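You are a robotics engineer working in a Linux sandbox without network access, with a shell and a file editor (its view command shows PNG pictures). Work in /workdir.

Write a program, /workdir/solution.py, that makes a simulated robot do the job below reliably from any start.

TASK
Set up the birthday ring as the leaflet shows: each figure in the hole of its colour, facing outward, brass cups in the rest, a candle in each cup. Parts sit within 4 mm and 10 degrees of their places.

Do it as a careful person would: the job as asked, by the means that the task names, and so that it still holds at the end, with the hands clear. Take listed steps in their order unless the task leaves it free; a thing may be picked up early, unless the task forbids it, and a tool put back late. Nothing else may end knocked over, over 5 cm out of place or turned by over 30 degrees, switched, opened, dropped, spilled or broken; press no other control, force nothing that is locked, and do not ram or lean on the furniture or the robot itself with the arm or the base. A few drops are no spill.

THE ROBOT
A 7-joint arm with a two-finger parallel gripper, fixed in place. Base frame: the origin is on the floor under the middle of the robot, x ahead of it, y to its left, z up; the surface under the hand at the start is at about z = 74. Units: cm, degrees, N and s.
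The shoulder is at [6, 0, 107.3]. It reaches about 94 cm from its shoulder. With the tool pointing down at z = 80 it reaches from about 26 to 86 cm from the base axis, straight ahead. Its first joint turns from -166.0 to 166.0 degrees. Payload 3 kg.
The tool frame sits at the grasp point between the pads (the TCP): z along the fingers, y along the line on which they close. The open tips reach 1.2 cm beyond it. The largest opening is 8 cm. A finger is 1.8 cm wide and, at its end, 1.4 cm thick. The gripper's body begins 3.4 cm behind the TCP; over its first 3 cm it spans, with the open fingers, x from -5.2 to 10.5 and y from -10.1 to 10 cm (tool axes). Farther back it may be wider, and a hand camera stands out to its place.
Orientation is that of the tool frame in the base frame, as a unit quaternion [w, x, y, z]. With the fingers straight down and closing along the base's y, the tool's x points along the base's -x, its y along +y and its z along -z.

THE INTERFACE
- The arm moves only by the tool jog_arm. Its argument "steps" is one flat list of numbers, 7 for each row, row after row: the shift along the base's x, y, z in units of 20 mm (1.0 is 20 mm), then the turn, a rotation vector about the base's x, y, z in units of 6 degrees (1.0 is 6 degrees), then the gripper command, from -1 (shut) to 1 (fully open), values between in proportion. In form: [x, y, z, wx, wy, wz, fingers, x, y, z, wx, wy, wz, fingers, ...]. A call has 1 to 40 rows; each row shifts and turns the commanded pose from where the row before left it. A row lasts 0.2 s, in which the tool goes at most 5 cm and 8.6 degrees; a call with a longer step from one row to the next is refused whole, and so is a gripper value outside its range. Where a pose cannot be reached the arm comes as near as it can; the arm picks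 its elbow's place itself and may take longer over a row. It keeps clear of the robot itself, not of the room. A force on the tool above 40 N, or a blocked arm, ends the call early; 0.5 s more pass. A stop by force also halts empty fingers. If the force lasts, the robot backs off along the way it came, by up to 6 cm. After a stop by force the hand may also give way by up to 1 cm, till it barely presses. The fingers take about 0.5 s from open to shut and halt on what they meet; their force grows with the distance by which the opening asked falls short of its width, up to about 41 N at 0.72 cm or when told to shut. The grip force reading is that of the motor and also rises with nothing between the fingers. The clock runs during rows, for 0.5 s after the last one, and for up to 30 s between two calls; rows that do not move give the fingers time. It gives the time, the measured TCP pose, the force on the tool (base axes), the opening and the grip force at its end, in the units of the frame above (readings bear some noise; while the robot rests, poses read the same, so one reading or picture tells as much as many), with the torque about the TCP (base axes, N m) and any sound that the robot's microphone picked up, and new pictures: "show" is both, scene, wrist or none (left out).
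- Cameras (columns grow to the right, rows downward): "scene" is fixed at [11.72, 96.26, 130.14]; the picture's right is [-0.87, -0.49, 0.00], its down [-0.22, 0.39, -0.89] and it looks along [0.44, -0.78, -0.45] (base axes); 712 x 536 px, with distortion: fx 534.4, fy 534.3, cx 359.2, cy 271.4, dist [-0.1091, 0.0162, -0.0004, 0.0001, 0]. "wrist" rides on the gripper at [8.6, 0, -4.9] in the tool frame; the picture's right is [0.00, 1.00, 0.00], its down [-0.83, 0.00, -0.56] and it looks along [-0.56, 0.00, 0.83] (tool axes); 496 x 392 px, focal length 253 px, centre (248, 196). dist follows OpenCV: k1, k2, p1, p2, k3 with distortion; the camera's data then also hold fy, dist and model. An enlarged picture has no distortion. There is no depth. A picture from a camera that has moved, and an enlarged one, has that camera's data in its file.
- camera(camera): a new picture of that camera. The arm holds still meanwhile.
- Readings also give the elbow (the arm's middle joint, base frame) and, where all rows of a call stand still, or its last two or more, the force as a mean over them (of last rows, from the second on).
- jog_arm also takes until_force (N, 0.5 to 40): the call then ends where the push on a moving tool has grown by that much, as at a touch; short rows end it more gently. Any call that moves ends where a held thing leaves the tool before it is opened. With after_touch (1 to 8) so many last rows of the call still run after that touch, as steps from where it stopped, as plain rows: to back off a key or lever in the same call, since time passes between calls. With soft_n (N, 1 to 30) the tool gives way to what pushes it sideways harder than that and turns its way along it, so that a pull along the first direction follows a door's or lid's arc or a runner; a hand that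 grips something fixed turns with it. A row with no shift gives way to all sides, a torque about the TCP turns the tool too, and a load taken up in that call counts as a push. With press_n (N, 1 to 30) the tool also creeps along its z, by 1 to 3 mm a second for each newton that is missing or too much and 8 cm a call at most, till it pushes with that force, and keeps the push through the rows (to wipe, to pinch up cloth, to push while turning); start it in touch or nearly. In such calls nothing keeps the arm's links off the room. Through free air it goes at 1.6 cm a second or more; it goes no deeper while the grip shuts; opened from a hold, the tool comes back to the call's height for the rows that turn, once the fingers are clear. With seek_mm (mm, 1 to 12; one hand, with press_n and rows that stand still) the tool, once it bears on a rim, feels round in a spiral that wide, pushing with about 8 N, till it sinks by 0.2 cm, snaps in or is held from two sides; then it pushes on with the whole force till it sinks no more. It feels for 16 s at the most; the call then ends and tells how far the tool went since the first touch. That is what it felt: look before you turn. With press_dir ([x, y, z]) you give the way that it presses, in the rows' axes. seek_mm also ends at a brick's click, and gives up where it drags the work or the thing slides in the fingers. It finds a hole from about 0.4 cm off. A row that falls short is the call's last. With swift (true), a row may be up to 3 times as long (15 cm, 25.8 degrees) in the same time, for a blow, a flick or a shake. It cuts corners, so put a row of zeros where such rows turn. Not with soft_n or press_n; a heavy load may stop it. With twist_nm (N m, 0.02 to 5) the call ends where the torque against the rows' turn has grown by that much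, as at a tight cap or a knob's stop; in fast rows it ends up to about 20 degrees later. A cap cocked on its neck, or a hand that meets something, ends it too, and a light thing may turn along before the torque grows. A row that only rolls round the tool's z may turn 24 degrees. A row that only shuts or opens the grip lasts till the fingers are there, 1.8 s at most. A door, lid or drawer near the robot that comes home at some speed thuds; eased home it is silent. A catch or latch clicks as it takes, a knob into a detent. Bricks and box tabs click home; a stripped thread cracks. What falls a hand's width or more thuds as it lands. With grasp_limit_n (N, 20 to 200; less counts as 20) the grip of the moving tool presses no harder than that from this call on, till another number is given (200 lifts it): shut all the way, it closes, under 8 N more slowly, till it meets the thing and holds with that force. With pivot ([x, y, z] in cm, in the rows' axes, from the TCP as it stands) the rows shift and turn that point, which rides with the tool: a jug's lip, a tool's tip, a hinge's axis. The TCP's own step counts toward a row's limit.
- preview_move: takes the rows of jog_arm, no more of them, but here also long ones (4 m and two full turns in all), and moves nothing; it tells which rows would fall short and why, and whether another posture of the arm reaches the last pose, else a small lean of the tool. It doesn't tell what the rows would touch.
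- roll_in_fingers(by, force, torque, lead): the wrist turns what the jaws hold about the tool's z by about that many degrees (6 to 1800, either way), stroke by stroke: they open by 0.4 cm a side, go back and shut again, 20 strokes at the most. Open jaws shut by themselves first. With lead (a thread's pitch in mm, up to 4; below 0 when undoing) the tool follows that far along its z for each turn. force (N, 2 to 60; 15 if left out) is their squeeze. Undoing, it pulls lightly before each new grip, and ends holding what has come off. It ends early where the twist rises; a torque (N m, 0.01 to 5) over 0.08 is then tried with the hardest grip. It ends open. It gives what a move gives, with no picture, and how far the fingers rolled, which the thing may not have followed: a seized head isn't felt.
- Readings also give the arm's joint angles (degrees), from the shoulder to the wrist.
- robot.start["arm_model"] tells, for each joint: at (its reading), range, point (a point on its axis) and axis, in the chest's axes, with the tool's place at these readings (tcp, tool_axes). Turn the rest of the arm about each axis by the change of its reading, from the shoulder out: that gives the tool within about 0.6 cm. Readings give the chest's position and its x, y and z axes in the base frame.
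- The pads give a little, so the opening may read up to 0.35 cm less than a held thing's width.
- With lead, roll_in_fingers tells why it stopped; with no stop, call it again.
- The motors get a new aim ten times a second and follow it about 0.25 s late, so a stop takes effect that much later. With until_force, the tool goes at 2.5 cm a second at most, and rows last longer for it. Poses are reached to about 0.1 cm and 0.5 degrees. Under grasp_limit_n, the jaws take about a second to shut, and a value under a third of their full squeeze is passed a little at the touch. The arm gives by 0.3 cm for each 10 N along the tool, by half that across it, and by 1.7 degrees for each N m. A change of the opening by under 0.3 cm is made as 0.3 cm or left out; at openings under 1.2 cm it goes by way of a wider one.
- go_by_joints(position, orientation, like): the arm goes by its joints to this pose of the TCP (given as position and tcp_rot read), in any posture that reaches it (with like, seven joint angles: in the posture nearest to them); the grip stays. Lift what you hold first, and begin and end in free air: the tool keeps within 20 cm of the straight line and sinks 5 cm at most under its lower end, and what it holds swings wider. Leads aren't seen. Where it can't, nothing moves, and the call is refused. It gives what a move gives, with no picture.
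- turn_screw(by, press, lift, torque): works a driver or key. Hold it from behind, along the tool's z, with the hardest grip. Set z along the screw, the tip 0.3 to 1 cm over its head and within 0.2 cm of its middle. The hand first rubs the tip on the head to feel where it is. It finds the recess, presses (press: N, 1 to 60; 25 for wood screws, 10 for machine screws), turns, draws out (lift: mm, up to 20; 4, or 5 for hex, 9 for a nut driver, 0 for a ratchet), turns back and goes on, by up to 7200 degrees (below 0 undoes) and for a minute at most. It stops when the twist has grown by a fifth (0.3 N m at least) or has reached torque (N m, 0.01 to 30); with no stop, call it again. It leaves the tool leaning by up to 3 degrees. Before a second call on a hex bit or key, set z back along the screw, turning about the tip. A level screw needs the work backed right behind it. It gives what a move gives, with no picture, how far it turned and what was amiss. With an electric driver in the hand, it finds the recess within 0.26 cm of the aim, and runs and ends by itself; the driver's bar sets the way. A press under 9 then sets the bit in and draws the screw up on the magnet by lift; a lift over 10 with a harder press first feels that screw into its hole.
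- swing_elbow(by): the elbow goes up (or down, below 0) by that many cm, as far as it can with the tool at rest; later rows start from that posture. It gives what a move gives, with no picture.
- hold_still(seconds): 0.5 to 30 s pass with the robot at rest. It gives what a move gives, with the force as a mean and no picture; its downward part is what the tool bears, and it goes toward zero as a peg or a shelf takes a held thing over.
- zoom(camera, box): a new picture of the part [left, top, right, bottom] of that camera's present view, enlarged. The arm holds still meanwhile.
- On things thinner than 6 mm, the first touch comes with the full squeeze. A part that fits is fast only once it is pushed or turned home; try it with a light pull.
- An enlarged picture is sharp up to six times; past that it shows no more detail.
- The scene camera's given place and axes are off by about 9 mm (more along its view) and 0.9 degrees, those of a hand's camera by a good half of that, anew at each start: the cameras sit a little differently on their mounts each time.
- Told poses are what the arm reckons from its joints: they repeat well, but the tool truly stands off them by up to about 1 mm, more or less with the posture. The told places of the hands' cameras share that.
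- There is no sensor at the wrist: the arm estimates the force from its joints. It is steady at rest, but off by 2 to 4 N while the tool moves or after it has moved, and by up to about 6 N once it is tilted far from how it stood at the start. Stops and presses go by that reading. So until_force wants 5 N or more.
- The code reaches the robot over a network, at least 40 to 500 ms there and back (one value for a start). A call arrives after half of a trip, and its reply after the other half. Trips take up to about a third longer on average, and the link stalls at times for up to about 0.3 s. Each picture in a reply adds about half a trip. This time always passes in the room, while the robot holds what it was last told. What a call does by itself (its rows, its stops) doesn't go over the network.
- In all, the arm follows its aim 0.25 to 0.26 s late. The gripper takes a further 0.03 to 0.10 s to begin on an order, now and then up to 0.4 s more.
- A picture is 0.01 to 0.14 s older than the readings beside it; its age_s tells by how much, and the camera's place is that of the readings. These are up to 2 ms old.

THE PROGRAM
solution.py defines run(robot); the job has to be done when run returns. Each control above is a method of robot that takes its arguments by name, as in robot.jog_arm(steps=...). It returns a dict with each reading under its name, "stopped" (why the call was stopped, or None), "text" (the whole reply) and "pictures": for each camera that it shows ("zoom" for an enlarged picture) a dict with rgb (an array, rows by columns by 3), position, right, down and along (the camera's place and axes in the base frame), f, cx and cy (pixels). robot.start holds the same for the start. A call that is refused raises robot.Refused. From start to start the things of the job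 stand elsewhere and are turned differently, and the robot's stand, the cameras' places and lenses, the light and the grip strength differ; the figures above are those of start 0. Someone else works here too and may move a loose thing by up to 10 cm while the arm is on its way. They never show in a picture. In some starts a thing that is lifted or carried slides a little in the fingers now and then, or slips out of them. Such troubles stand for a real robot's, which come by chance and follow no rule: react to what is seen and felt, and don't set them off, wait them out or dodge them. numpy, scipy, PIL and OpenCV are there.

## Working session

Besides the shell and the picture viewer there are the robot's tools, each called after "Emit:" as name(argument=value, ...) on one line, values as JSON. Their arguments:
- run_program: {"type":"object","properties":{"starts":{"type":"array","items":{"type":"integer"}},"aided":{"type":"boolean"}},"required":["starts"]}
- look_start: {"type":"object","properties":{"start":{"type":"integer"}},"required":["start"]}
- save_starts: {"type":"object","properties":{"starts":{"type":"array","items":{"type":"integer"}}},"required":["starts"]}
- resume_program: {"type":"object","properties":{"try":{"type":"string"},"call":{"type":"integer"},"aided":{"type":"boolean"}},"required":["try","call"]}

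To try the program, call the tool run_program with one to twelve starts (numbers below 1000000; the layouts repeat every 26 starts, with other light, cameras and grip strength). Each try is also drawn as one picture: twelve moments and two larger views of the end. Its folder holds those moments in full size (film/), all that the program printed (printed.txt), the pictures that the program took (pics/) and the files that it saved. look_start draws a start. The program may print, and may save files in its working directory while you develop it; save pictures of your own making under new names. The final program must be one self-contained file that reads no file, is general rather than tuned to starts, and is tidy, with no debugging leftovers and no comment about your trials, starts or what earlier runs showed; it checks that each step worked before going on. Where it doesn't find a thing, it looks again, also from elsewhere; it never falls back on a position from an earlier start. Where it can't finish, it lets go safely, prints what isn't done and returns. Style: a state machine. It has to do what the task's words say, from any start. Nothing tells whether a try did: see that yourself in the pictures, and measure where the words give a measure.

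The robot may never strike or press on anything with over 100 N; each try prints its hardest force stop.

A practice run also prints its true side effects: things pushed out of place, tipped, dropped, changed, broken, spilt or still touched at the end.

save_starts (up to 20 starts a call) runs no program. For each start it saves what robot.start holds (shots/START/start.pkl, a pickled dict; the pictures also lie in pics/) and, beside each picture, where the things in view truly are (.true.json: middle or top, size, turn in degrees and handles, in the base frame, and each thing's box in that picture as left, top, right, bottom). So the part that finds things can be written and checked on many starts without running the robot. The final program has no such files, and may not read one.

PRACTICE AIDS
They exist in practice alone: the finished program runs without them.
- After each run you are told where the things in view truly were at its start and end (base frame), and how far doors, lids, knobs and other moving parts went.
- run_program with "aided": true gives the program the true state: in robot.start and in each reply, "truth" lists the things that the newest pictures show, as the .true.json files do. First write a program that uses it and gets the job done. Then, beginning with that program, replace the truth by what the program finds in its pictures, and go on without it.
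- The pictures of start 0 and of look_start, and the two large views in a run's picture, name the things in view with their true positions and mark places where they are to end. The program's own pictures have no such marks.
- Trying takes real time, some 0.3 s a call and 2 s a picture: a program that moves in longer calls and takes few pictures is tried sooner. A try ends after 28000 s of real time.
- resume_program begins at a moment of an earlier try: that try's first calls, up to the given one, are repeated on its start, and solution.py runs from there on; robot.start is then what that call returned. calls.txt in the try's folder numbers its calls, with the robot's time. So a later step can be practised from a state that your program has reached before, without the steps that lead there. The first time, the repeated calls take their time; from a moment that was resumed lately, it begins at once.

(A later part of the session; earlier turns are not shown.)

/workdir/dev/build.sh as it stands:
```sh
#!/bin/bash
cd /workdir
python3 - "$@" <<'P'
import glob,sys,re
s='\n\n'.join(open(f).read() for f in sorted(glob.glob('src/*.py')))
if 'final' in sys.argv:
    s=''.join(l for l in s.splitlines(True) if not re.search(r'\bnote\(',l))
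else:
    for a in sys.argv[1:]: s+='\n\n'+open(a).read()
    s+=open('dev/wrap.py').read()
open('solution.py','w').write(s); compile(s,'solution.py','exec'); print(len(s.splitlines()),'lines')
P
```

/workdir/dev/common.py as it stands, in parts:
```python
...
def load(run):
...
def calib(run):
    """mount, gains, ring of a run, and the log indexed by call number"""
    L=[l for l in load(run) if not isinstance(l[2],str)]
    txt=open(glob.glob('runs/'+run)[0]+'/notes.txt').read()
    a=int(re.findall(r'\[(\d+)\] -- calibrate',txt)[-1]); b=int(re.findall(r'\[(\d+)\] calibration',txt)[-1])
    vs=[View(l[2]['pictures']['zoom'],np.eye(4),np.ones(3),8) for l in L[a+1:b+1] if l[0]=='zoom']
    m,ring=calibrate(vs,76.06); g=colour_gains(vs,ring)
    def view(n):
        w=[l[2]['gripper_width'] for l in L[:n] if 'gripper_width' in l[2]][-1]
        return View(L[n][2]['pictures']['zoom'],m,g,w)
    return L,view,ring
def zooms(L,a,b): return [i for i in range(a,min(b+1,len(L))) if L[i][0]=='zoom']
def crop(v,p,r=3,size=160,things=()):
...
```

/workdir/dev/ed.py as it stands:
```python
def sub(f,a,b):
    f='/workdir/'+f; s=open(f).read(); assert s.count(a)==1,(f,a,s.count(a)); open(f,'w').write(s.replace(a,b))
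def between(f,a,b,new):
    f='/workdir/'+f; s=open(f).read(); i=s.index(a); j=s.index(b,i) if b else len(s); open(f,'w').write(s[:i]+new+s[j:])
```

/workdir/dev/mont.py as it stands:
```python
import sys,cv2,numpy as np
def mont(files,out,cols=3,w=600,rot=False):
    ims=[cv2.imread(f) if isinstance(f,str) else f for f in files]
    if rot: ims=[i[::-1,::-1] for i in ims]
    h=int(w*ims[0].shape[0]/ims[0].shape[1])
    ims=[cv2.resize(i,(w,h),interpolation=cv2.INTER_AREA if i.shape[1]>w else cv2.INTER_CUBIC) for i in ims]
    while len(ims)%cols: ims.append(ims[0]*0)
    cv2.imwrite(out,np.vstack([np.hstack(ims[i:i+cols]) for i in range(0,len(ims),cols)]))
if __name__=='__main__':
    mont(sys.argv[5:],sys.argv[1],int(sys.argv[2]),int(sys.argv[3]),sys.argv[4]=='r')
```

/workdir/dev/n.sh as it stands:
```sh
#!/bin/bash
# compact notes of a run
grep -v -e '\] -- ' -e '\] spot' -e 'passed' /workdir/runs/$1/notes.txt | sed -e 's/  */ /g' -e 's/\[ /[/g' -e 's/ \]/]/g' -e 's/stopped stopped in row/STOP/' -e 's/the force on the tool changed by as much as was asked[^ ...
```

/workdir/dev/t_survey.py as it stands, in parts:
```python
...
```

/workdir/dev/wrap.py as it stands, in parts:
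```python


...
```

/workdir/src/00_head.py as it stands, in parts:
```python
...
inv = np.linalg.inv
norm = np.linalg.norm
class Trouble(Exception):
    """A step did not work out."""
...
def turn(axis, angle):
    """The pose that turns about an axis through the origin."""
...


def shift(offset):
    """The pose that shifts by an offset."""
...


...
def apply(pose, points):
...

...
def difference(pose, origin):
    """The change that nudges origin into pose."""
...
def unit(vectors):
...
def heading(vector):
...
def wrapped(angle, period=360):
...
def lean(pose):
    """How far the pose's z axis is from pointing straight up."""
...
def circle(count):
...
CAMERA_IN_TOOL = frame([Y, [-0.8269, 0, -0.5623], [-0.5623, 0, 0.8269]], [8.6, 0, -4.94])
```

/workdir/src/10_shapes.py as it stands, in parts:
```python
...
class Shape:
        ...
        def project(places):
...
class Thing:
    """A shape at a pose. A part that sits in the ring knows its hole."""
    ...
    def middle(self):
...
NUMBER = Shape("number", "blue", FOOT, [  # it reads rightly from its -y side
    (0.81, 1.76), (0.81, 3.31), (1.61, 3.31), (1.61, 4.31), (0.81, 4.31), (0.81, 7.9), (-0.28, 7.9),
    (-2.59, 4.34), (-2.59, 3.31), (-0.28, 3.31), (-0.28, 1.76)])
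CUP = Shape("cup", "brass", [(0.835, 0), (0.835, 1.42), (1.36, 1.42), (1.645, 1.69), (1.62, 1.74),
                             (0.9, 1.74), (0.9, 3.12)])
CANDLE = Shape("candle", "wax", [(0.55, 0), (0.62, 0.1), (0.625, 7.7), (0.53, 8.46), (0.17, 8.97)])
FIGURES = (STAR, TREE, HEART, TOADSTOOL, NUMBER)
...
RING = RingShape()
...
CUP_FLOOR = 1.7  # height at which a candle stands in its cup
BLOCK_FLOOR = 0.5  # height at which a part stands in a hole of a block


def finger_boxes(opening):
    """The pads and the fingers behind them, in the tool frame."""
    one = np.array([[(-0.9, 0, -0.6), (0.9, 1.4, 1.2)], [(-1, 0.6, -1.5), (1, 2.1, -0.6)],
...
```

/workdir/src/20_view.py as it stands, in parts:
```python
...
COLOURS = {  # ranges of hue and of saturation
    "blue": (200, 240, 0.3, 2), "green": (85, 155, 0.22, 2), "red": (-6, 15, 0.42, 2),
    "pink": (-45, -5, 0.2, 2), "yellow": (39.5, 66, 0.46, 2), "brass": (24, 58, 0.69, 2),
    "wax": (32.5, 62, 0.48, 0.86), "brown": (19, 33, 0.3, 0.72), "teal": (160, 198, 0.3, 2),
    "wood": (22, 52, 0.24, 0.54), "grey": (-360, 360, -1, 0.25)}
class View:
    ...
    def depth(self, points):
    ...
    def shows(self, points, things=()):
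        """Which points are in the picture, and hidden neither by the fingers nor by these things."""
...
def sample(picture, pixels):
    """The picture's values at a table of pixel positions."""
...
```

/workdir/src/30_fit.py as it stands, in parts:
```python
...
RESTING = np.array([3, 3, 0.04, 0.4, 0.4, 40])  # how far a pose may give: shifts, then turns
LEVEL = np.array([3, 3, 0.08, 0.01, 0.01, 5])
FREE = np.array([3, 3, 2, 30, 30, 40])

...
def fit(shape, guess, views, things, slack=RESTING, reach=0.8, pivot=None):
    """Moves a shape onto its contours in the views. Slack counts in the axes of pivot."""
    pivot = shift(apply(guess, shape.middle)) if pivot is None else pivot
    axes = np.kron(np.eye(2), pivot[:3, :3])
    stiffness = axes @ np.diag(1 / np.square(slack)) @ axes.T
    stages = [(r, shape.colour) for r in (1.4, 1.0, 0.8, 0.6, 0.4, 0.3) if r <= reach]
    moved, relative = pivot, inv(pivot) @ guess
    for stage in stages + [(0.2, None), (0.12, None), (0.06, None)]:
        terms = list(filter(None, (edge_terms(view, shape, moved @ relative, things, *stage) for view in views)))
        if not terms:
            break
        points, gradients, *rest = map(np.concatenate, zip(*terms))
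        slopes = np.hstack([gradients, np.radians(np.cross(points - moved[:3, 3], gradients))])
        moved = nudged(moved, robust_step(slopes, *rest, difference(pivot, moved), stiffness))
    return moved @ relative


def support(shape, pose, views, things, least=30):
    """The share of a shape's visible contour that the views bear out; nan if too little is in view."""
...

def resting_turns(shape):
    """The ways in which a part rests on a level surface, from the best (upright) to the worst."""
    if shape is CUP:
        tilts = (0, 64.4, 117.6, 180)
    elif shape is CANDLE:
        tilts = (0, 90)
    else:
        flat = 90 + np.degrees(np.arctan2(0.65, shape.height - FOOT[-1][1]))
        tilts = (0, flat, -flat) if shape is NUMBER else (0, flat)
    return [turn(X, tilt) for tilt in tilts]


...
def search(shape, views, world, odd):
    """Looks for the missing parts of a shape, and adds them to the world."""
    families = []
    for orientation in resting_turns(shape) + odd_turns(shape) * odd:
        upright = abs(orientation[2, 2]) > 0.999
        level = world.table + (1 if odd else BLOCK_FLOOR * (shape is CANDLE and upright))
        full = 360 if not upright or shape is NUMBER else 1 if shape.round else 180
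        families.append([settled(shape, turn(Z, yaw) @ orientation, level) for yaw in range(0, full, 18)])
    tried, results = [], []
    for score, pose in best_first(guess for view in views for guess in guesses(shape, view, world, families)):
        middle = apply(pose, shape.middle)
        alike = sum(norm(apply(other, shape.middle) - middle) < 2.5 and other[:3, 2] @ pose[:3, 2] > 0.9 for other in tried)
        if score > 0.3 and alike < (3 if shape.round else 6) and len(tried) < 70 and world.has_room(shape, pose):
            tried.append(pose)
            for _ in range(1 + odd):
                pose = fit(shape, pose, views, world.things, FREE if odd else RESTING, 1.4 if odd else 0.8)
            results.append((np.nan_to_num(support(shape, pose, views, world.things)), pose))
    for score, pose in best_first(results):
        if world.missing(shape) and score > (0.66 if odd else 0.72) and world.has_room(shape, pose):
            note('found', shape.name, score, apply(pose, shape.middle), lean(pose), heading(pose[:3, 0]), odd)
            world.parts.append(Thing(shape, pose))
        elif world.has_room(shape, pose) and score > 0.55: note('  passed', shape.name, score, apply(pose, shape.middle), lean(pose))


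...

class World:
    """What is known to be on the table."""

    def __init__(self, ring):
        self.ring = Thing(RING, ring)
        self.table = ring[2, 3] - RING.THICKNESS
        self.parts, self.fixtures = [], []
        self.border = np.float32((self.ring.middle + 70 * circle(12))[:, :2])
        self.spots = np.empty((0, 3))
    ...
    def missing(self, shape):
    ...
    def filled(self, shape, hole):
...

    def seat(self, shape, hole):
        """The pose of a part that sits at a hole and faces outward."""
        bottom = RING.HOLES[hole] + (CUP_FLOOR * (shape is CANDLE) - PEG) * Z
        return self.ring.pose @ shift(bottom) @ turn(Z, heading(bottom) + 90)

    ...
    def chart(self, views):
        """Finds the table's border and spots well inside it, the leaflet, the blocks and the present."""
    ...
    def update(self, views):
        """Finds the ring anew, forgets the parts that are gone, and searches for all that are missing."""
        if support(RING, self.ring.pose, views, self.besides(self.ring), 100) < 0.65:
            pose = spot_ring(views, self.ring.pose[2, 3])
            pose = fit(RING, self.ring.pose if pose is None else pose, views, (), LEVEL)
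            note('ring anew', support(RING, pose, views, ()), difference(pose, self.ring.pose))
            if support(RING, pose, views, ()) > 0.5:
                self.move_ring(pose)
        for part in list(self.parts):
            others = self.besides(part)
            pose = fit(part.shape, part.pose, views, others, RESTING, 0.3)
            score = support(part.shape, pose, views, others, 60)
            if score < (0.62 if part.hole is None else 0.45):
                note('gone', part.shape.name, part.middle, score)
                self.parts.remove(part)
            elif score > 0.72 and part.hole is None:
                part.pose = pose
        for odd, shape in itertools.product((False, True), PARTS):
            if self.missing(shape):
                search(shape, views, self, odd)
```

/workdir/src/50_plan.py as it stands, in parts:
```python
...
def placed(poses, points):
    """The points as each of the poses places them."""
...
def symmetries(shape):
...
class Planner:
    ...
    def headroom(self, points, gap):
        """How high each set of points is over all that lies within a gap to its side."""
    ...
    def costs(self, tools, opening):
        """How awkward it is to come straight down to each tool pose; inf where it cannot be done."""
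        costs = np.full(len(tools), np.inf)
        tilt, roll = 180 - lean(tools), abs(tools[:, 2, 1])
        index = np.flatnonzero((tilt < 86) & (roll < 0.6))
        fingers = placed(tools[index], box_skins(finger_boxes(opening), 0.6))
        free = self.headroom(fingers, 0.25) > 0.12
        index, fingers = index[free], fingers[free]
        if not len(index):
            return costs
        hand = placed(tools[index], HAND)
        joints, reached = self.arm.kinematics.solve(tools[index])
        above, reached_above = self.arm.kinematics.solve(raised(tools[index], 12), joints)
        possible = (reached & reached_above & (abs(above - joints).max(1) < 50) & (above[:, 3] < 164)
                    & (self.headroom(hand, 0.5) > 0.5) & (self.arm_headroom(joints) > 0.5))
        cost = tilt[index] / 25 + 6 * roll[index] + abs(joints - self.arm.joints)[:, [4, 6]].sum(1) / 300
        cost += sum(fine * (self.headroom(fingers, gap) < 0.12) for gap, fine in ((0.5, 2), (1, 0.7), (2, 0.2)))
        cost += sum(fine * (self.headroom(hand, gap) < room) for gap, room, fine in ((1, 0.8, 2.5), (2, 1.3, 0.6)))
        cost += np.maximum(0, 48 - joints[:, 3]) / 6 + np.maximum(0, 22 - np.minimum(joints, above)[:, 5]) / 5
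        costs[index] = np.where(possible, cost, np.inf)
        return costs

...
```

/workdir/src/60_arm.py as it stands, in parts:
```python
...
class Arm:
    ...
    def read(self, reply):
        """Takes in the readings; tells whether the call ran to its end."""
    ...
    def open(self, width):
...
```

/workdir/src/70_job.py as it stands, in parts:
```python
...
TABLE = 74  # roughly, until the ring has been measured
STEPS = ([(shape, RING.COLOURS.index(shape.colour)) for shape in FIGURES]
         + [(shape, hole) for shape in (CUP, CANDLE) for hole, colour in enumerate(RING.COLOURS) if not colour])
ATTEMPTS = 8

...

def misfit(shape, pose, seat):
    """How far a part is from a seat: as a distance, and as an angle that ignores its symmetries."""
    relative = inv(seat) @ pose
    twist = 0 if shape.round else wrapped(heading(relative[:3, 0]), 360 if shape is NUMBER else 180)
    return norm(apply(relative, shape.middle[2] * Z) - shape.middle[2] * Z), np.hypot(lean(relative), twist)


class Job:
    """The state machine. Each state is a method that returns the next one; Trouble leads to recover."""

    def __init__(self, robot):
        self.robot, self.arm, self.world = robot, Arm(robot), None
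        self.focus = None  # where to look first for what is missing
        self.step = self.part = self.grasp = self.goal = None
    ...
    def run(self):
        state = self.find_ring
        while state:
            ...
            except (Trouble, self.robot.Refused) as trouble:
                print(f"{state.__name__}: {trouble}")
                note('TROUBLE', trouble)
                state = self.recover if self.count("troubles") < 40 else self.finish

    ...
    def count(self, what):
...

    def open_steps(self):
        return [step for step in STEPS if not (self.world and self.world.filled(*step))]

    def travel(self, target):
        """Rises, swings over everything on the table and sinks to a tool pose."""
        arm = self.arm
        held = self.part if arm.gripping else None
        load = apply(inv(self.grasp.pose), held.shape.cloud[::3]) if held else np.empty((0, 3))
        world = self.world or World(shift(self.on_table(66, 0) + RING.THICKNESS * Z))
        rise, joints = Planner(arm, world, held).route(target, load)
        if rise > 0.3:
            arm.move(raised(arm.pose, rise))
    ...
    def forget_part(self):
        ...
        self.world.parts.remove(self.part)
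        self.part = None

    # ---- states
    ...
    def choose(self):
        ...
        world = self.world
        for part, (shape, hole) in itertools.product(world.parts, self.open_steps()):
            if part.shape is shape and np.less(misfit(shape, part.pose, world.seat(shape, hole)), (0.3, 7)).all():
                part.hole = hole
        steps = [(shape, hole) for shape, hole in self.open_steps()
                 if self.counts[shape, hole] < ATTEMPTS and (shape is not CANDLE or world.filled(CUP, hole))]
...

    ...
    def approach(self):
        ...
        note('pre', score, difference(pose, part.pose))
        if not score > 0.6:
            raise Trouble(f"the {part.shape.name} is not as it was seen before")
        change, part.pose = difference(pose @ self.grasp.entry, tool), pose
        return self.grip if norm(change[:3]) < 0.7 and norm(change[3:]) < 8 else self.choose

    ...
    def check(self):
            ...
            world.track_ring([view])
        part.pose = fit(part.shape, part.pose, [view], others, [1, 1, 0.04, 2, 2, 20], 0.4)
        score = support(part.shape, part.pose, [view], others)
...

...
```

View /workdir/tmp/a.png

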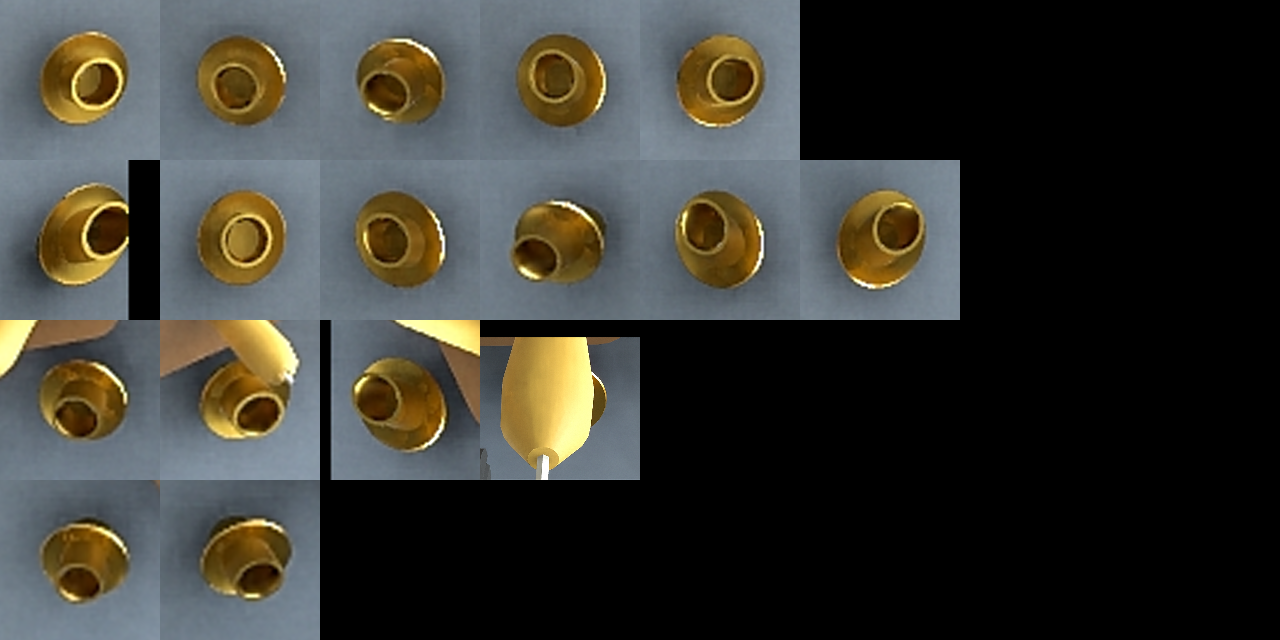

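```bash
cd /workdir && python3 - <<'E'
exec(open('/workdir/dev/ed.py').read())
F='src/30_fit.py'; J='src/70_job.py'; P='src/50_plan.py'
sub(F,"FREE = np.array","SEATED = np.array([0.1, 0.1, 0.06, 1, 1, 15])\nFREE = np.array")
sub(F,'''def resting_turns(shape):''','''def right_way_round(pose, views, things):
    """A cup's ends look alike in outline; its upper end is the socket if it shows a dark mouth."""
    other = pose @ shift(CUP.height * Z) @ turn(X, 180)
    socket_up, peg_up = sorted([pose, other], key=lean)
    rim, mouth = (apply(socket_up, radius * circle(24) + CUP.height * Z) for radius in (0.77, 0.52))
    contrasts = []
    for view in views:
        if unit(view.eye - rim[0]) @ socket_up[:3, 2] > 0.45 and view.shows(rim, things).all():
            bright, dark = np.log(10.0 + sample(view.rgb, view.project(np.array([rim, mouth])))[..., 1])
            contrasts.append(np.mean(abs(bright - dark)))
    note('mouth', np.array(contrasts))
    if not contrasts:
        return pose
    return fit(CUP, socket_up if np.median(contrasts) > 0.15 else peg_up, views, things, RESTING, 0.3)


def resting_turns(shape):''')
sub(F,'''    tried, results = [], []
''','''    tried, results = [], []
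    for hole in (hole for kind, hole in world.open_steps() if kind is shape):
        seats = [world.seat(shape, hole) @ turn(Z, yaw) for yaw in range(0, 1 if shape.round else 360, 12)]
        pose = max(seats, key=lambda seat: np.nan_to_num(support(shape, seat, views, world.things)))
        pose = fit(shape, pose, views, world.things, SEATED, 0.2)
        results.append((np.nan_to_num(support(shape, pose, views, world.things)) + 0.05, pose))
''')
sub(F,'''            world.parts.append(Thing(shape, pose))
''','''            world.parts.append(Thing(shape, right_way_round(pose, views, world.things) if shape is CUP else pose))
''')
sub(F,"pose = fit(part.shape, part.pose, views, others, RESTING, 0.3)","pose = fit(part.shape, part.pose, views, others, RESTING if part.hole is None else SEATED, 0.2)")
sub(F,'''            elif score > 0.72 and part.hole is None:
                part.pose = pose
''','''            elif score > 0.72:
                part.pose = pose
                if part.hole is not None: note('seated', part.shape.name, score, np.array(misfit(part.shape, pose, self.seat(part.shape, part.hole))))
''')
sub(F,'''            if self.missing(shape):
                search(shape, views, self, odd)
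''','''            if self.missing(shape):
                search(shape, views, self, odd)
        self.take_stock()
''')
sub(F,'''    def seat(self''','''    def open_steps(self):
        return [step for step in STEPS if not self.filled(*step)]

    def take_stock(self):
        """Notes which parts sit well at which holes."""
        for part in self.parts:
            holes = [hole for shape, hole in STEPS if shape is part.shape
                     and np.less(misfit(shape, part.pose, self.seat(shape, hole)), TOLERANCE).all()]
            part.hole = holes[0] if holes else None

    def seat(self''')
sub(F,'''class World:''','''def misfit(shape, pose, seat):
    """How far a part is from a seat: as a distance, and as an angle that ignores its symmetries."""
    relative = inv(seat) @ pose
    twist = 0 if shape.round else wrapped(heading(relative[:3, 0]), 360 if shape is NUMBER else 180)
    return norm(apply(relative, shape.middle[2] * Z) - shape.middle[2] * Z), np.hypot(lean(relative), twist)


class World:''')
between(J,"STEPS = (","ATTEMPTS","")
between(J,"def misfit","class Job","")
sub('src/10_shapes.py','''of a block
''','''of a block
STEPS = ([(shape, RING.COLOURS.index(shape.colour)) for shape in FIGURES]
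         + [(shape, hole) for shape in (CUP, CANDLE) for hole, colour in enumerate(RING.COLOURS) if not colour])
TOLERANCE = (0.35, 7)  # how far a part may be from its seat
''')
sub(J,"return [step for step in STEPS if not (self.world and self.world.filled(*step))]","return self.world.open_steps() if self.world else STEPS")
between(J,"        for part, (shape, hole) in itertools.product","        steps = [(shape","")
between(J,"        part.pose = fit(part.shape, part.pose, [view], others, [1, 1","        self.part = None\n        return self.choose",'''        part.pose = fit(part.shape, part.pose, [view], others, *((SEATED, 0.2) if self.direct else (RESTING, 0.6)))
        score = support(part.shape, part.pose, [view], others)
        note('check', score, np.array(misfit(part.shape, part.pose, self.seat())))
        if not score > 0.6:
            raise Trouble(f"the {part.shape.name} is not seen where it was let go")
        world.take_stock()
        if self.direct and part.hole is None:
            raise Trouble(f"the {part.shape.name} does not sit well")
''')
sub(J,'''        if not score > 0.6:
            raise Trouble(f"the {part.shape.name} is not as it was seen before")
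''','''        if np.isnan(score) and self.count(("hidden", self.step)) > 1:  # it has just been seen from elsewhere
            return self.grip
        if not score > 0.6:
            self.tried_grips.append(tool)
            raise Trouble(f"the {part.shape.name} is not seen where it was")
        if part.shape is CUP:
            pose = right_way_round(pose, [view], others)
''')
sub(P,'''        cost += np.maximum(0, 48''','''        eyes, tips = placed(tools[index], [CAMERA_IN_TOOL[:3, 3], 1.5 * Z]).swapaxes(0, 1)
        cost += 2.5 * (self.headroom(np.linspace(eyes + 3 * Z, tips, 16, axis=1)[:, :-2], 0.5) < 0)
        cost += np.maximum(0, 48''')
# round parts do not spin about their own axis in a fit
sub(F,'''    return moved @ relative
''','''    pose = moved @ relative
    if shape.round:  # keeps its roll, which no picture shows
        pose = pose @ turn(Z, -difference(pose, guess)[3:] @ pose[:3, 2])
    return pose
''')
E
cat > /tmp/a.py <<'E'
exec(open('dev/common.py').read())
L,view,ring=calib('009_start3'); vs=[view(i) for i in zooms(L,14,35)]
def note(*a):
    if a[0] in('mouth','found','  passed') and (a[0]=='mouth' or a[1]=='cup'): print(*[round(float(x),2) if isinstance(x,(float,np.floating)) else x for x in a])
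w=World(ring); w.chart(vs); t=time.time(); w.update(vs); print(time.time()-t)
for i in (294,):
    v=view(i); p=fit(CUP,shift([69.6,35.4,74]),[v],()); right_way_round(p,[v],())
E
python3 /tmp/a.py; python3 dev/t_survey.py 24 20 2>&1 | grep -e mouth -e star| cut -c1-500; dev/build.sh
```

```text
found cup 0.96 [69.48 35.49 75.58] 0.08 -0.0 False
mouth [0.75 1.03]
found cup 0.94 [40.94 17.72 75.59] 0.06 -0.0 False
mouth [0.5  0.66]
found cup 0.92 [40.96 26.06 75.55] 0.37 0.0 False
mouth [0.98 0.46]
found cup 0.91 [84.91 16.42 75.55] 179.73 -0.0 False
mouth [0.56 0.4 ]
17.646496772766113
mouth [0.61]
mouth [0.61 0.83]
mouth [0.79 1.17 0.77]
mouth [0.62 1.05 0.73 0.63]
mouth [0.84 0.45]
star 0.91 [-0.18  0.06] -180; tree 0.87 [-0.15  0.06] -1; hear 0.96 [-0.12  0.09] 0; toad 0.94 [-0.2   0.06] 0; numb 0.95 [-0.2   0.08] -1; cand 0.95 [-0.11  0.18] ; cand 0.93 [-0.16  0.11] ; cand 0.93 [-0.2   0.16] ; cand 0.93 [-0.18  0.14] ; cup 0.99 [-0.1   0.16] ; cup 0.92 [-0.23  0.1 ] ; cup 0.92 [-0.19  0.17] ; cup 0.90 [-0.19  0.09] ; 
mouth [0.97 0.41 0.48]
mouth [0.5  0.58 0.48 0.4 ]
mouth [0.42 0.69 1.21 0.84 0.66]
mouth [0.58 0.8 ]
star 0.82 [-0.1   0.03] 1; tree 0.94 [-0.08  0.06] 179; hear 1.00 [-0.12 -0.04] 1; toad 0.91 [-0.05  0.1 ] 179; numb 0.93 [-0.02  0.06] -2; cand 0.89 [-0.05  0.06] ; cand 0.86 [-0.13  0.06] ; cand 0.84 [-0.12  0.06] ; cand 0.84 [-0.13  0.05] ; cup 0.94 [-0.06  0.01] ; cup 0.90 [-0.12  0.07] ; cup 0.89 [-0.07  0.01] ; cup 0.77 [-0.1   0.05] ; 
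1566 lines
```

```bash
cd /workdir && sed -i 's/np.median(contrasts) > 0.15/np.median(contrasts) > 0.24/' src/30_fit.py && sed -i 's/^                print(f"{state.__name__}: {trouble}")/                print(f"{state.__name__}: {trouble}")/' src/70_job.py && sed -i 's/self.count("troubles") < 40/self.count("troubles") < 14/' src/70_job.py && dev/build.sh; ls runs/009_start3; du -sh runs; df -h . | tail -1
```

```text
1566 lines
calls.txt
film
film.png
log.pkl
notes.txt
pics
printed.txt
solution.py
352M	runs
/dev/vda        252G  1.8G   80G   3% /
```

Emit:
run_program(starts=[3,24,23], aided=true)

```text
start 3: the program ran to its end; ended at 488 s after 317 calls; force stops 0; side effects: none; picture: runs/010_start3/film.png
truly, at the start (base frame, cm): birthday ring middle [52.9, 45.8, 75.0], turned -44.0 degrees; wooden number middle [22.8, 39.5, 77.9], turned -59.0 degrees; wooden tree middle [46.5, 65.2, 77.9], turned -71.0 degrees; wooden toadstool middle [30.4, 77.5, 77.2], turned -45.0 degrees; wooden heart middle [17.7, 71.1, 77.3], turned -47.0 degrees; wooden star middle [36.1, 33.0, 77.5], turned 170.0 degrees; brass cup middle [41.0, 26.0, 75.6], turned -154.0 degrees; beeswax candle middle [66.2, 31.8, 79.0], turned -45.0 degrees; brass cup middle [69.6, 35.4, 75.6], turned 115.0 degrees; beeswax candle middle [70.3, 27.7, 79.0], turned -45.0 degrees; brass cup middle [41.0, 17.7, 75.6], turned 9.0 degrees; beeswax candle middle [74.4, 23.6, 79.0], turned -45.0 degrees; brass cup middle [84.9, 16.2, 75.6], turned 40.0 degrees; beeswax candle middle [78.5, 19.5, 79.0], turned -45.0 degrees; candle block middle [69.7, 23.0, 75.0], turned -45.0 degrees; figure block middle [27.5, 62.9, 75.0], turned -35.0 degrees
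truly, at the end (base frame, cm): birthday ring middle [52.9, 45.8, 75.0], turned -44.0 degrees; wooden number middle [45.5, 39.0, 78.5], turned -44.0 degrees; wooden tree middle [61.9, 50.1, 78.5], turned -64.0 degrees; wooden toadstool middle [58.7, 37.7, 77.8], turned -144.0 degrees; wooden heart middle [44.7, 51.5, 77.9], turned -124.0 degrees; wooden star middle [57.0, 54.9, 78.1], turned 155.0 degrees; brass cup middle [2.9, 55.8, 75.6], turned 31.0 degrees; beeswax candle middle [66.2, 31.8, 79.0], turned -45.0 degrees; brass cup middle [62.6, 43.3, 76.2], turned 99.0 degrees; beeswax candle middle [70.3, 27.7, 79.0], turned -45.0 degrees; brass cup middle [62.9, -9.3, 75.6], turned -65.0 degrees; beeswax candle middle [74.4, 23.6, 79.0], turned -45.0 degrees; brass cup middle [52.1, 35.8, 76.2], turned 50.0 degrees; beeswax candle middle [78.5, 19.5, 79.0], turned -45.0 degrees; leaflet middle [67.5, 69.4, 87.3], turned -51.0 degrees; candle block middle [69.7, 23.0, 75.0], turned -45.0 degrees
align: the ring is not where it was
align: the ring is not where it was
align: the ring is not where it was
align: the ring is not where it was
align: the ring is not where it was
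align: the ring is not where it was
align: the ring is not where it was
align: the ring is not where it was
align: the ring is not where it was
align: the ring is not where it was
align: the ring is not where it was
align: the ring is not where it was
check: the cup is not seen where it was let go
align: the ring is not where it was
Not done: cup at hole 4, cup at hole 7, cup at hole 9, candle at hole 2, candle at hole 4, candle at hole 7, candle at hole 9

start 24: the program ran to its end; ended at 596 s after 328 calls; force stops 0; side effects: none; picture: runs/010_start24/film.png
truly, at the start (base frame, cm): birthday ring middle [64.2, 13.4, 75.0], turned -88.0 degrees; wooden number middle [63.6, 60.3, 77.9], turned 130.0 degrees; wooden tree middle [48.1, 56.3, 75.0], turned -134.0 degrees; wooden toadstool middle [49.5, 38.3, 77.2], turned 81.0 degrees; wooden heart middle [50.4, 31.0, 77.3], turned -9.0 degrees; wooden star middle [72.0, 47.8, 77.5], turned -39.0 degrees; brass cup middle [69.5, -3.9, 75.6], turned 20.0 degrees; beeswax candle middle [61.3, -3.9, 79.0], turned -87.0 degrees; brass cup middle [45.2, -27.2, 75.6], turned 178.0 degrees; beeswax candle middle [61.6, -9.7, 79.0], turned -87.0 degrees; brass cup middle [76.6, -9.6, 75.6], turned -40.0 degrees; beeswax candle middle [61.9, -15.5, 79.0], turned -87.0 degrees; brass cup middle [48.5, -14.0, 75.4], turned -143.0 degrees; beeswax candle middle [62.1, -21.3, 79.0], turned -87.0 degrees; candle block middle [57.9, -12.8, 75.0], turned -87.0 degrees; leaflet middle [90.3, 22.0, 87.3], turned -90.0 degrees
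truly, at the end (base frame, cm): birthday ring middle [64.2, 13.4, 75.0], turned -88.0 degrees; wooden number middle [54.2, 13.6, 78.5], turned -89.0 degrees; wooden tree middle [73.7, 10.3, 78.5], turned -108.0 degrees; wooden toadstool middle [62.8, 3.5, 77.8], turned 172.0 degrees; wooden heart middle [62.1, 23.1, 77.9], turned 12.0 degrees; wooden star middle [73.4, 17.1, 78.1], turned -67.0 degrees; brass cup middle [56.8, 6.7, 76.2], turned 76.0 degrees; beeswax candle middle [61.3, -3.9, 79.0], turned -87.0 degrees; brass cup middle [45.2, -27.2, 75.6], turned 178.0 degrees; beeswax candle middle [61.6, -9.7, 79.0], turned -87.0 degrees; brass cup middle [54.2, -36.8, 75.6], turned -76.0 degrees; beeswax candle middle [61.9, -15.5, 79.0], turned -87.0 degrees; brass cup middle [39.3, 51.2, 75.6], turned 143.0 degrees; beeswax candle middle [62.1, -21.3, 79.0], turned -87.0 degrees; candle block middle [57.9, -12.8, 75.0], turned -87.0 degrees; leaflet middle [90.3, 22.0, 87.3], turned -90.0 degrees
align: the ring is not where it was
align: the ring is not where it was
align: the ring is not where it was
align: the ring is not where it was
align: the ring is not where it was
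align: the ring is not where it was
align: the ring is not where it was
align: the ring is not where it was
align: the ring is not where it was
align: the ring is not where it was
align: the cup cannot be made out in the fingers
align: the cup cannot be made out in the fingers
align: the ring is not where it was
align: the ring is not where it was
Not done: cup at hole 2, cup at hole 4, cup at hole 7, cup at hole 9, candle at hole 2, candle at hole 4, candle at hole 7, candle at hole 9

start 23: the program ran to its end; ended at 728 s after 452 calls; force stops 0; side effects: none; picture: runs/010_start23/film.png
truly, at the start (base frame, cm): birthday ring middle [67.5, 21.6, 75.0], turned -179.0 degrees; wooden number middle [78.7, 42.6, 77.9], turned 98.0 degrees; wooden tree middle [57.5, 38.9, 77.9], turned -7.0 degrees; wooden toadstool middle [60.3, 66.5, 77.2], turned 50.0 degrees; wooden heart middle [68.8, 64.8, 77.3], turned 19.0 degrees; wooden star middle [41.8, 47.4, 77.5], turned 107.0 degrees; brass cup middle [79.3, -8.8, 75.6], turned -75.0 degrees; beeswax candle middle [70.3, -1.4, 79.0], turned -82.0 degrees; brass cup middle [44.6, -8.9, 75.6], turned -161.0 degrees; beeswax candle middle [71.0, -7.1, 79.0], turned -82.0 degrees; brass cup middle [77.0, 4.3, 75.6], turned -138.0 degrees; beeswax candle middle [71.8, -12.9, 79.0], turned -82.0 degrees; brass cup middle [50.2, -2.9, 75.6], turned -50.0 degrees; beeswax candle middle [72.5, -18.6, 79.0], turned -82.0 degrees; candle block middle [67.6, -10.5, 75.0], turned -82.0 degrees
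truly, at the end (base frame, cm): birthday ring middle [67.5, 21.6, 75.0], turned -179.0 degrees; wooden number middle [67.8, 31.6, 78.5], turned -179.0 degrees; wooden tree middle [64.1, 12.2, 78.5], turned -20.0 degrees; wooden toadstool middle [57.6, 23.2, 77.8], turned -98.0 degrees; wooden heart middle [77.3, 23.5, 77.9], turned -79.0 degrees; wooden star middle [71.0, 12.3, 78.1], turned 21.0 degrees; brass cup middle [79.3, -8.8, 75.6], turned -75.0 degrees; beeswax candle middle [70.3, -1.4, 79.0], turned -82.0 degrees; brass cup middle [44.6, -8.9, 75.6], turned -161.0 degrees; beeswax candle middle [71.0, -7.1, 79.0], turned -82.0 degrees; brass cup middle [60.9, 29.2, 76.2], turned 5.0 degrees; beeswax candle middle [71.8, -12.9, 79.0], turned -82.0 degrees; brass cup middle [58.9, 16.5, 76.2], turned 42.0 degrees; beeswax candle middle [72.5, -18.6, 79.0], turned -82.0 degrees; candle block middle [67.6, -10.5, 75.0], turned -82.0 degrees; leaflet middle [95.5, 15.8, 87.3], turned -84.0 degrees
align: the ring is not where it was
align: the ring is not where it was
align: the ring is not where it was
align: the ring is not where it was
align: the ring is not where it was
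align: the ring is not where it was
align: the ring is not where it was
align: the ring is not where it was
align: the ring is not where it was
align: the ring is not where it was
approach: the cup is not seen where it was
align: the ring is not where it was
align: the ring is not where it was
align: the ring is not where it was
Not done: cup at hole 4, cup at hole 7, cup at hole 9, candle at hole 2, candle at hole 4, candle at hole 7, candle at hole 9
```

```bash
cd /workdir && for s in 3 24 23; do dev/n.sh 010_start$s | grep -B3 TROUBLE | grep -e hold -e '\] ring' | head -7 | cut -c1-100; echo; done; dev/n.sh 010_start24 | grep -B1 'made out' | cut -c1-100;  dev/n.sh 010_start23 | grep -B2 'not seen' | cut -c1-100; dev/n.sh 010_start3 | grep -B2 'not seen' | cut -c1-100
```

```text
[146] hold 0.8 [0.18 -0. -0.17 -0.05 0.39 0.]
[146] ring nan [0. 0. -0. 0. 0. -0.]
[152] hold 0.83 [0.19 0. -0.18 -0.14 0.21 -0.01]
[152] ring nan [0. -0. -0.01 0. 0. -0.]
[158] hold 0.83 [0.19 0. -0.18 -0.07 0.26 -0.]
[158] ring nan [0. -0. -0. 0. 0. -0.]
[164] hold 0.83 [0.19 0.01 -0.18 -0.27 0.24 -0.03]

[175] hold 1.0 [-0. 0. 0.03 -0.49 2.18 0.04]
[175] ring nan [0. -0. -0.01 0. 0. -0.]
[181] hold 0.93 [0. 0.01 0.02 -0.88 1.48 0.06]
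[181] ring nan [0. -0. -0.02 0. 0. -0.]
[187] hold 0.93 [-0. 0.01 0.02 -0.84 1.55 0.06]
[187] ring nan [0.01 -0. 0. 0. 0. -0.]
[193] hold 0.98 [-0. 0.01 0.03 -0.85 1.62 0.06]

[310] hold 0.9 [0.01 0. -0. 0. 0.22 0.]
[310] ring nan [-0. 0.01 0.01 -0. 0. 0.]
[316] hold 0.9 [0.02 0. -0.01 -0.2 0.29 0.]
[316] ring nan [0.01 0.01 0. -0. 0. -0.]
[322] hold 0.85 [0.02 0. -0.01 -0.23 0.29 0.]
[322] ring nan [0. 0.01 0. -0. 0. 0.]
[328] hold 0.9 [0.02 0. -0.01 -0.18 0.3 0.]

[291] hold 0.0 [-0.02 0.02 0.02 -0.2 0.05 -0.41]
[291] TROUBLE the cup cannot be made out in the fingers
--
[294] hold 0.32 [12.54 -0.44 -8.45 12.58 -97.57 9.24]
[294] TROUBLE the cup cannot be made out in the fingers
[409] plan cup [50.19 -2.83 75.82] 9.08 [1.8 4.5 0.] tilt 9.08 0.0 True
[415] pre 0.5 [0.06 0.23 -0.01 1.68 -1.27 -0.33]
[415] TROUBLE the cup is not seen where it was
[263] align [0. 0.03 -0.01 0.08 -0.16 -0.02]
[267] check 0.46 [46.35 0.17]
[267] TROUBLE the cup is not seen where it was let go
```

```bash
cd /workdir && cat > dev/pics.py <<'E'
import sys; exec(open('dev/common.py').read())
ims=[]
for a in sys.argv[3:]:
    run,ns=a.split(':'); L=[l for l in load(run) if not isinstance(l[2],str)]
    for n in ns.split(','):
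        im=np.ascontiguousarray(L[int(n)][2]['pictures']['zoom']['rgb'][...,::-1]); cv2.putText(im,n,(5,30),0,1,(255,255,255),2); ims.append(im)
mont(ims,'tmp/a.png',int(sys.argv[1]),int(sys.argv[2]))
E
python3 dev/pics.py 5 300 010_start3:145,146,267 010_start24:174,175,291,294 010_start23:309,310,415;  dev/n.sh 010_start24 | awk -F'[][]' '$2>=283 && $2<=297' | cut -c1-100
```

```text
[283] hold 0.85 [-0.01 -0.01 0.02 0.01 0.45 0.38]
[283] ring nan [0. -0. 0. -0. 0. -0.]
[283] TROUBLE the ring is not where it was
[284] goal False [34.02 53.48 74.] 0.0 75.56
[289] hold 0.9 [-1.13 0.04 1.16 -2.37 10.17 -1.66]
[289] align [0.28 -0.95 -2.47 -9.11 -5.35 0.13]
[289] goal False [34.02 53.48 74.] 0.0 65.14
[291] hold 0.0 [-0.02 0.02 0.02 -0.2 0.05 -0.41]
[291] TROUBLE the cup cannot be made out in the fingers
[292] goal False [39.02 53.48 74.] 0.0 65.14
[294] hold 0.32 [12.54 -0.44 -8.45 12.58 -97.57 9.24]
[294] TROUBLE the cup cannot be made out in the fingers
[296] STOP 26: force [39.24, 50.3, 77.87] [1.4, -0.7, 0.6] 1.75Traceback (most recent call last):
  File "/workdir/dev/pics.py", line 6, in <module>
    im=np.ascontiguousarray(L[int(n)][2]['pictures']['zoom']['rgb'][...,::-1]); cv2.putText(im,n,(5,30),0,1,(255,255,255),2); ims.append(im)
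                            ~~~~~~~~~~~~~~~~~~~~~~~~^^^^^^^^
KeyError: 'zoom'
```

View /workdir/tmp/a.png

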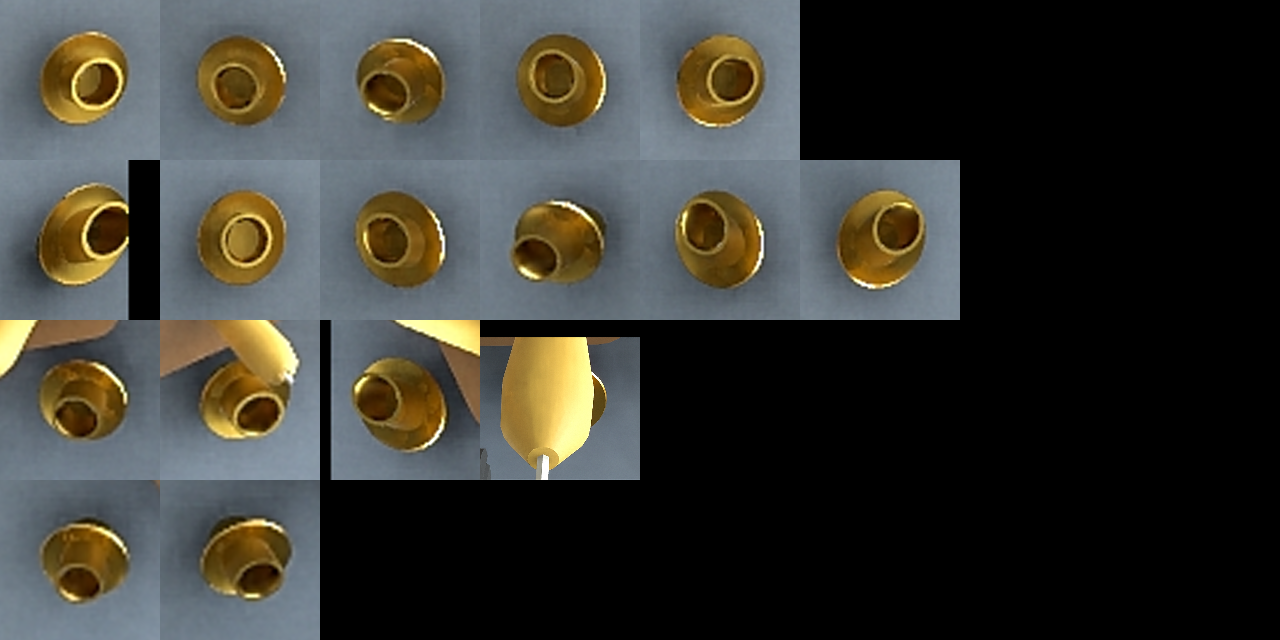

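```bash
cd /workdir && sed -i "s/L\[int(n)\]/L[zooms(L,0,int(n))[-1]]/" dev/pics.py && rm tmp/a.png; python3 dev/pics.py 5 280 010_start3:143,146,267 010_start24:175,283,289,291 010_start23:310,415; dev/n.sh 010_start23 | grep 'found cup'; dev/n.sh 010_start3 | grep -e 'found cup' -e calibration; dev/n.sh 010_start3 | awk -F'[][]' '$2>=133 && $2<=146' | cut -c1-100
```

```text
[38] found cup 0.83 [44.68 -8.8 75.72] 0.14 0.0 False
[38] found cup 0.7 [50.32 -2.85 75.91] 170.88 0.12 True
[38] found cup 0.67 [76.93 4.21 75.82] 1.23 -0.05 True
[38] found cup 0.66 [79.33 -8.92 75.6] 5.51 90.54 True
[92] found cup 0.69 [44.76 -8.71 75.55] 171.15 17.79 True
[92] found cup 0.68 [79.4 -8.84 75.63] 141.28 132.81 True
[124] found cup 0.73 [77.22 4.37 75.68] 179.9 -0.0 False
[423] found cup 1.0 [50.24 -2.79 75.62] 0.15 -0.0 False
[13] calibration 5 [-0.16 -0.08 0.31 0.16 -0.19 0.09 52.85 45.86 76.03 -134.17] 0.08 0.2
[35] found cup 1.0 [40.94 17.74 75.79] 179.81 0.0 False
[35] found cup 0.98 [69.6 35.54 75.61] 179.76 0.0 False
[35] found cup 0.95 [40.99 26.08 75.73] 179.77 -0.0 False
[35] found cup 0.88 [84.96 16.41 75.54] 179.79 -0.0 False
[276] found cup 1.0 [62.87 -9.18 75.65] 179.82 0.0 False
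[136] pre 0.79 [0.04 -0.02 -0.07 0.17 -0.01 0.]
[136] mouth [0.55]
[137] at grip [0.05 -0.1 0.06 0.07 0.46 -0.33]
[138] width 1.78 1.8
[139] goal True [52.15 35.89 74.68] 0.0 10.37
[144] hold 0.86 [-0.26 -0.08 0.28 1.16 3.49 0.23]
[144] ring 0.97 [-0.1 0.03 -0.01 0. 0. -0.]
[144] align [-0.23 0.16 -2.16 0.23 -3.58 0.24]
[146] hold 0.8 [0.18 -0. -0.17 -0.05 0.39 0.]
[146] ring nan [0. 0. -0. 0. 0. -0.]
[146] TROUBLE the ring is not where it was
```

View /workdir/tmp/a.png

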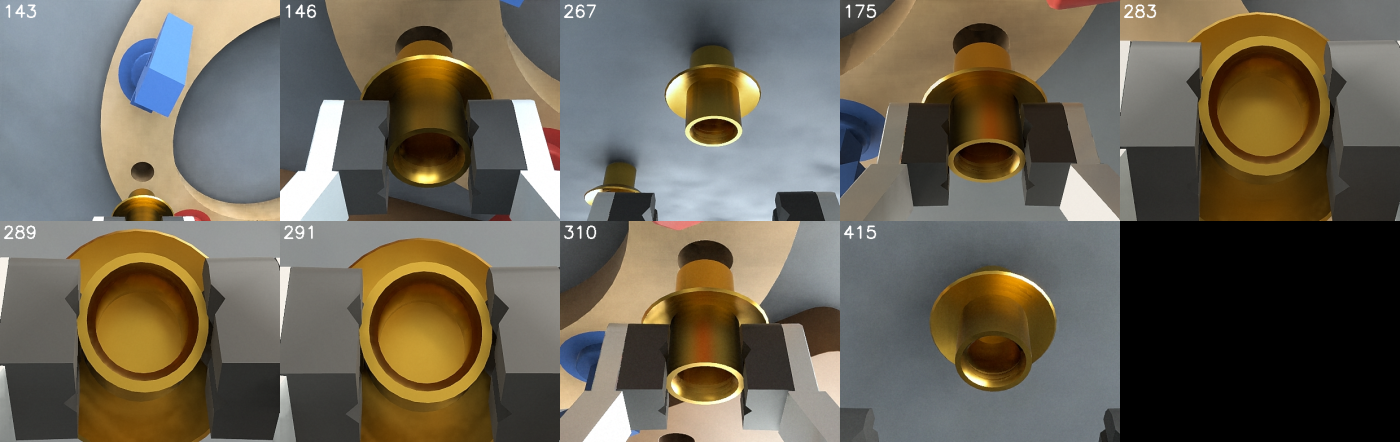

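```bash
cd /workdir && cat > /tmp/a.py <<'E'
exec(open('dev/common.py').read())
ims=[]
for run,n,p in (('010_start3',267,[62.9,-9.3,74]),('010_start23',415,[50.2,-2.9,74]),('010_start3',136,[41,26,74])):
    L,view,ring=calib(run); v=view(n); A=shift(p)
    for _ in range(2): A=fit(CUP,A,[v],(),[3,3,2,.1,.1,1])
    print(A[:3,3]-p,ring[2,3],support(CUP,A,[v],()),v.depth(A[:3,3]))
    ims.append(crop(v,apply(A,CUP.middle),2.3,440,[(CUP,A)]))
mont(ims,'tmp/a.png',3,440)
E
python3 /tmp/a.py; for s in 3 23 24; do dev/n.sh 010_start$s | grep calibration; done
```

```text
[-0.03  0.11 -0.01] 76.02854234469811 0.4666666666666667 13.2194868343243
[0.12 0.22 0.08] 76.16555598233946 0.75 14.243556915766673
[0. 0. 0.] 76.02854234469811 nan 1.7738475738708237
[13] calibration 5 [-0.16 -0.08 0.31 0.16 -0.19 0.09 52.85 45.86 76.03 -134.17] 0.08 0.2
[16] calibration 5 [0.14 -0.27 0.26 0.27 -0.1 0.12 67.58 21.74 76.17 89.86] 0.26 0.84
[17] calibration 4 [-0.42 0.02 -0.42 0.03 0.08 0.09 64.02 13.48 76.06 -178.05] 0.09 0.33
```

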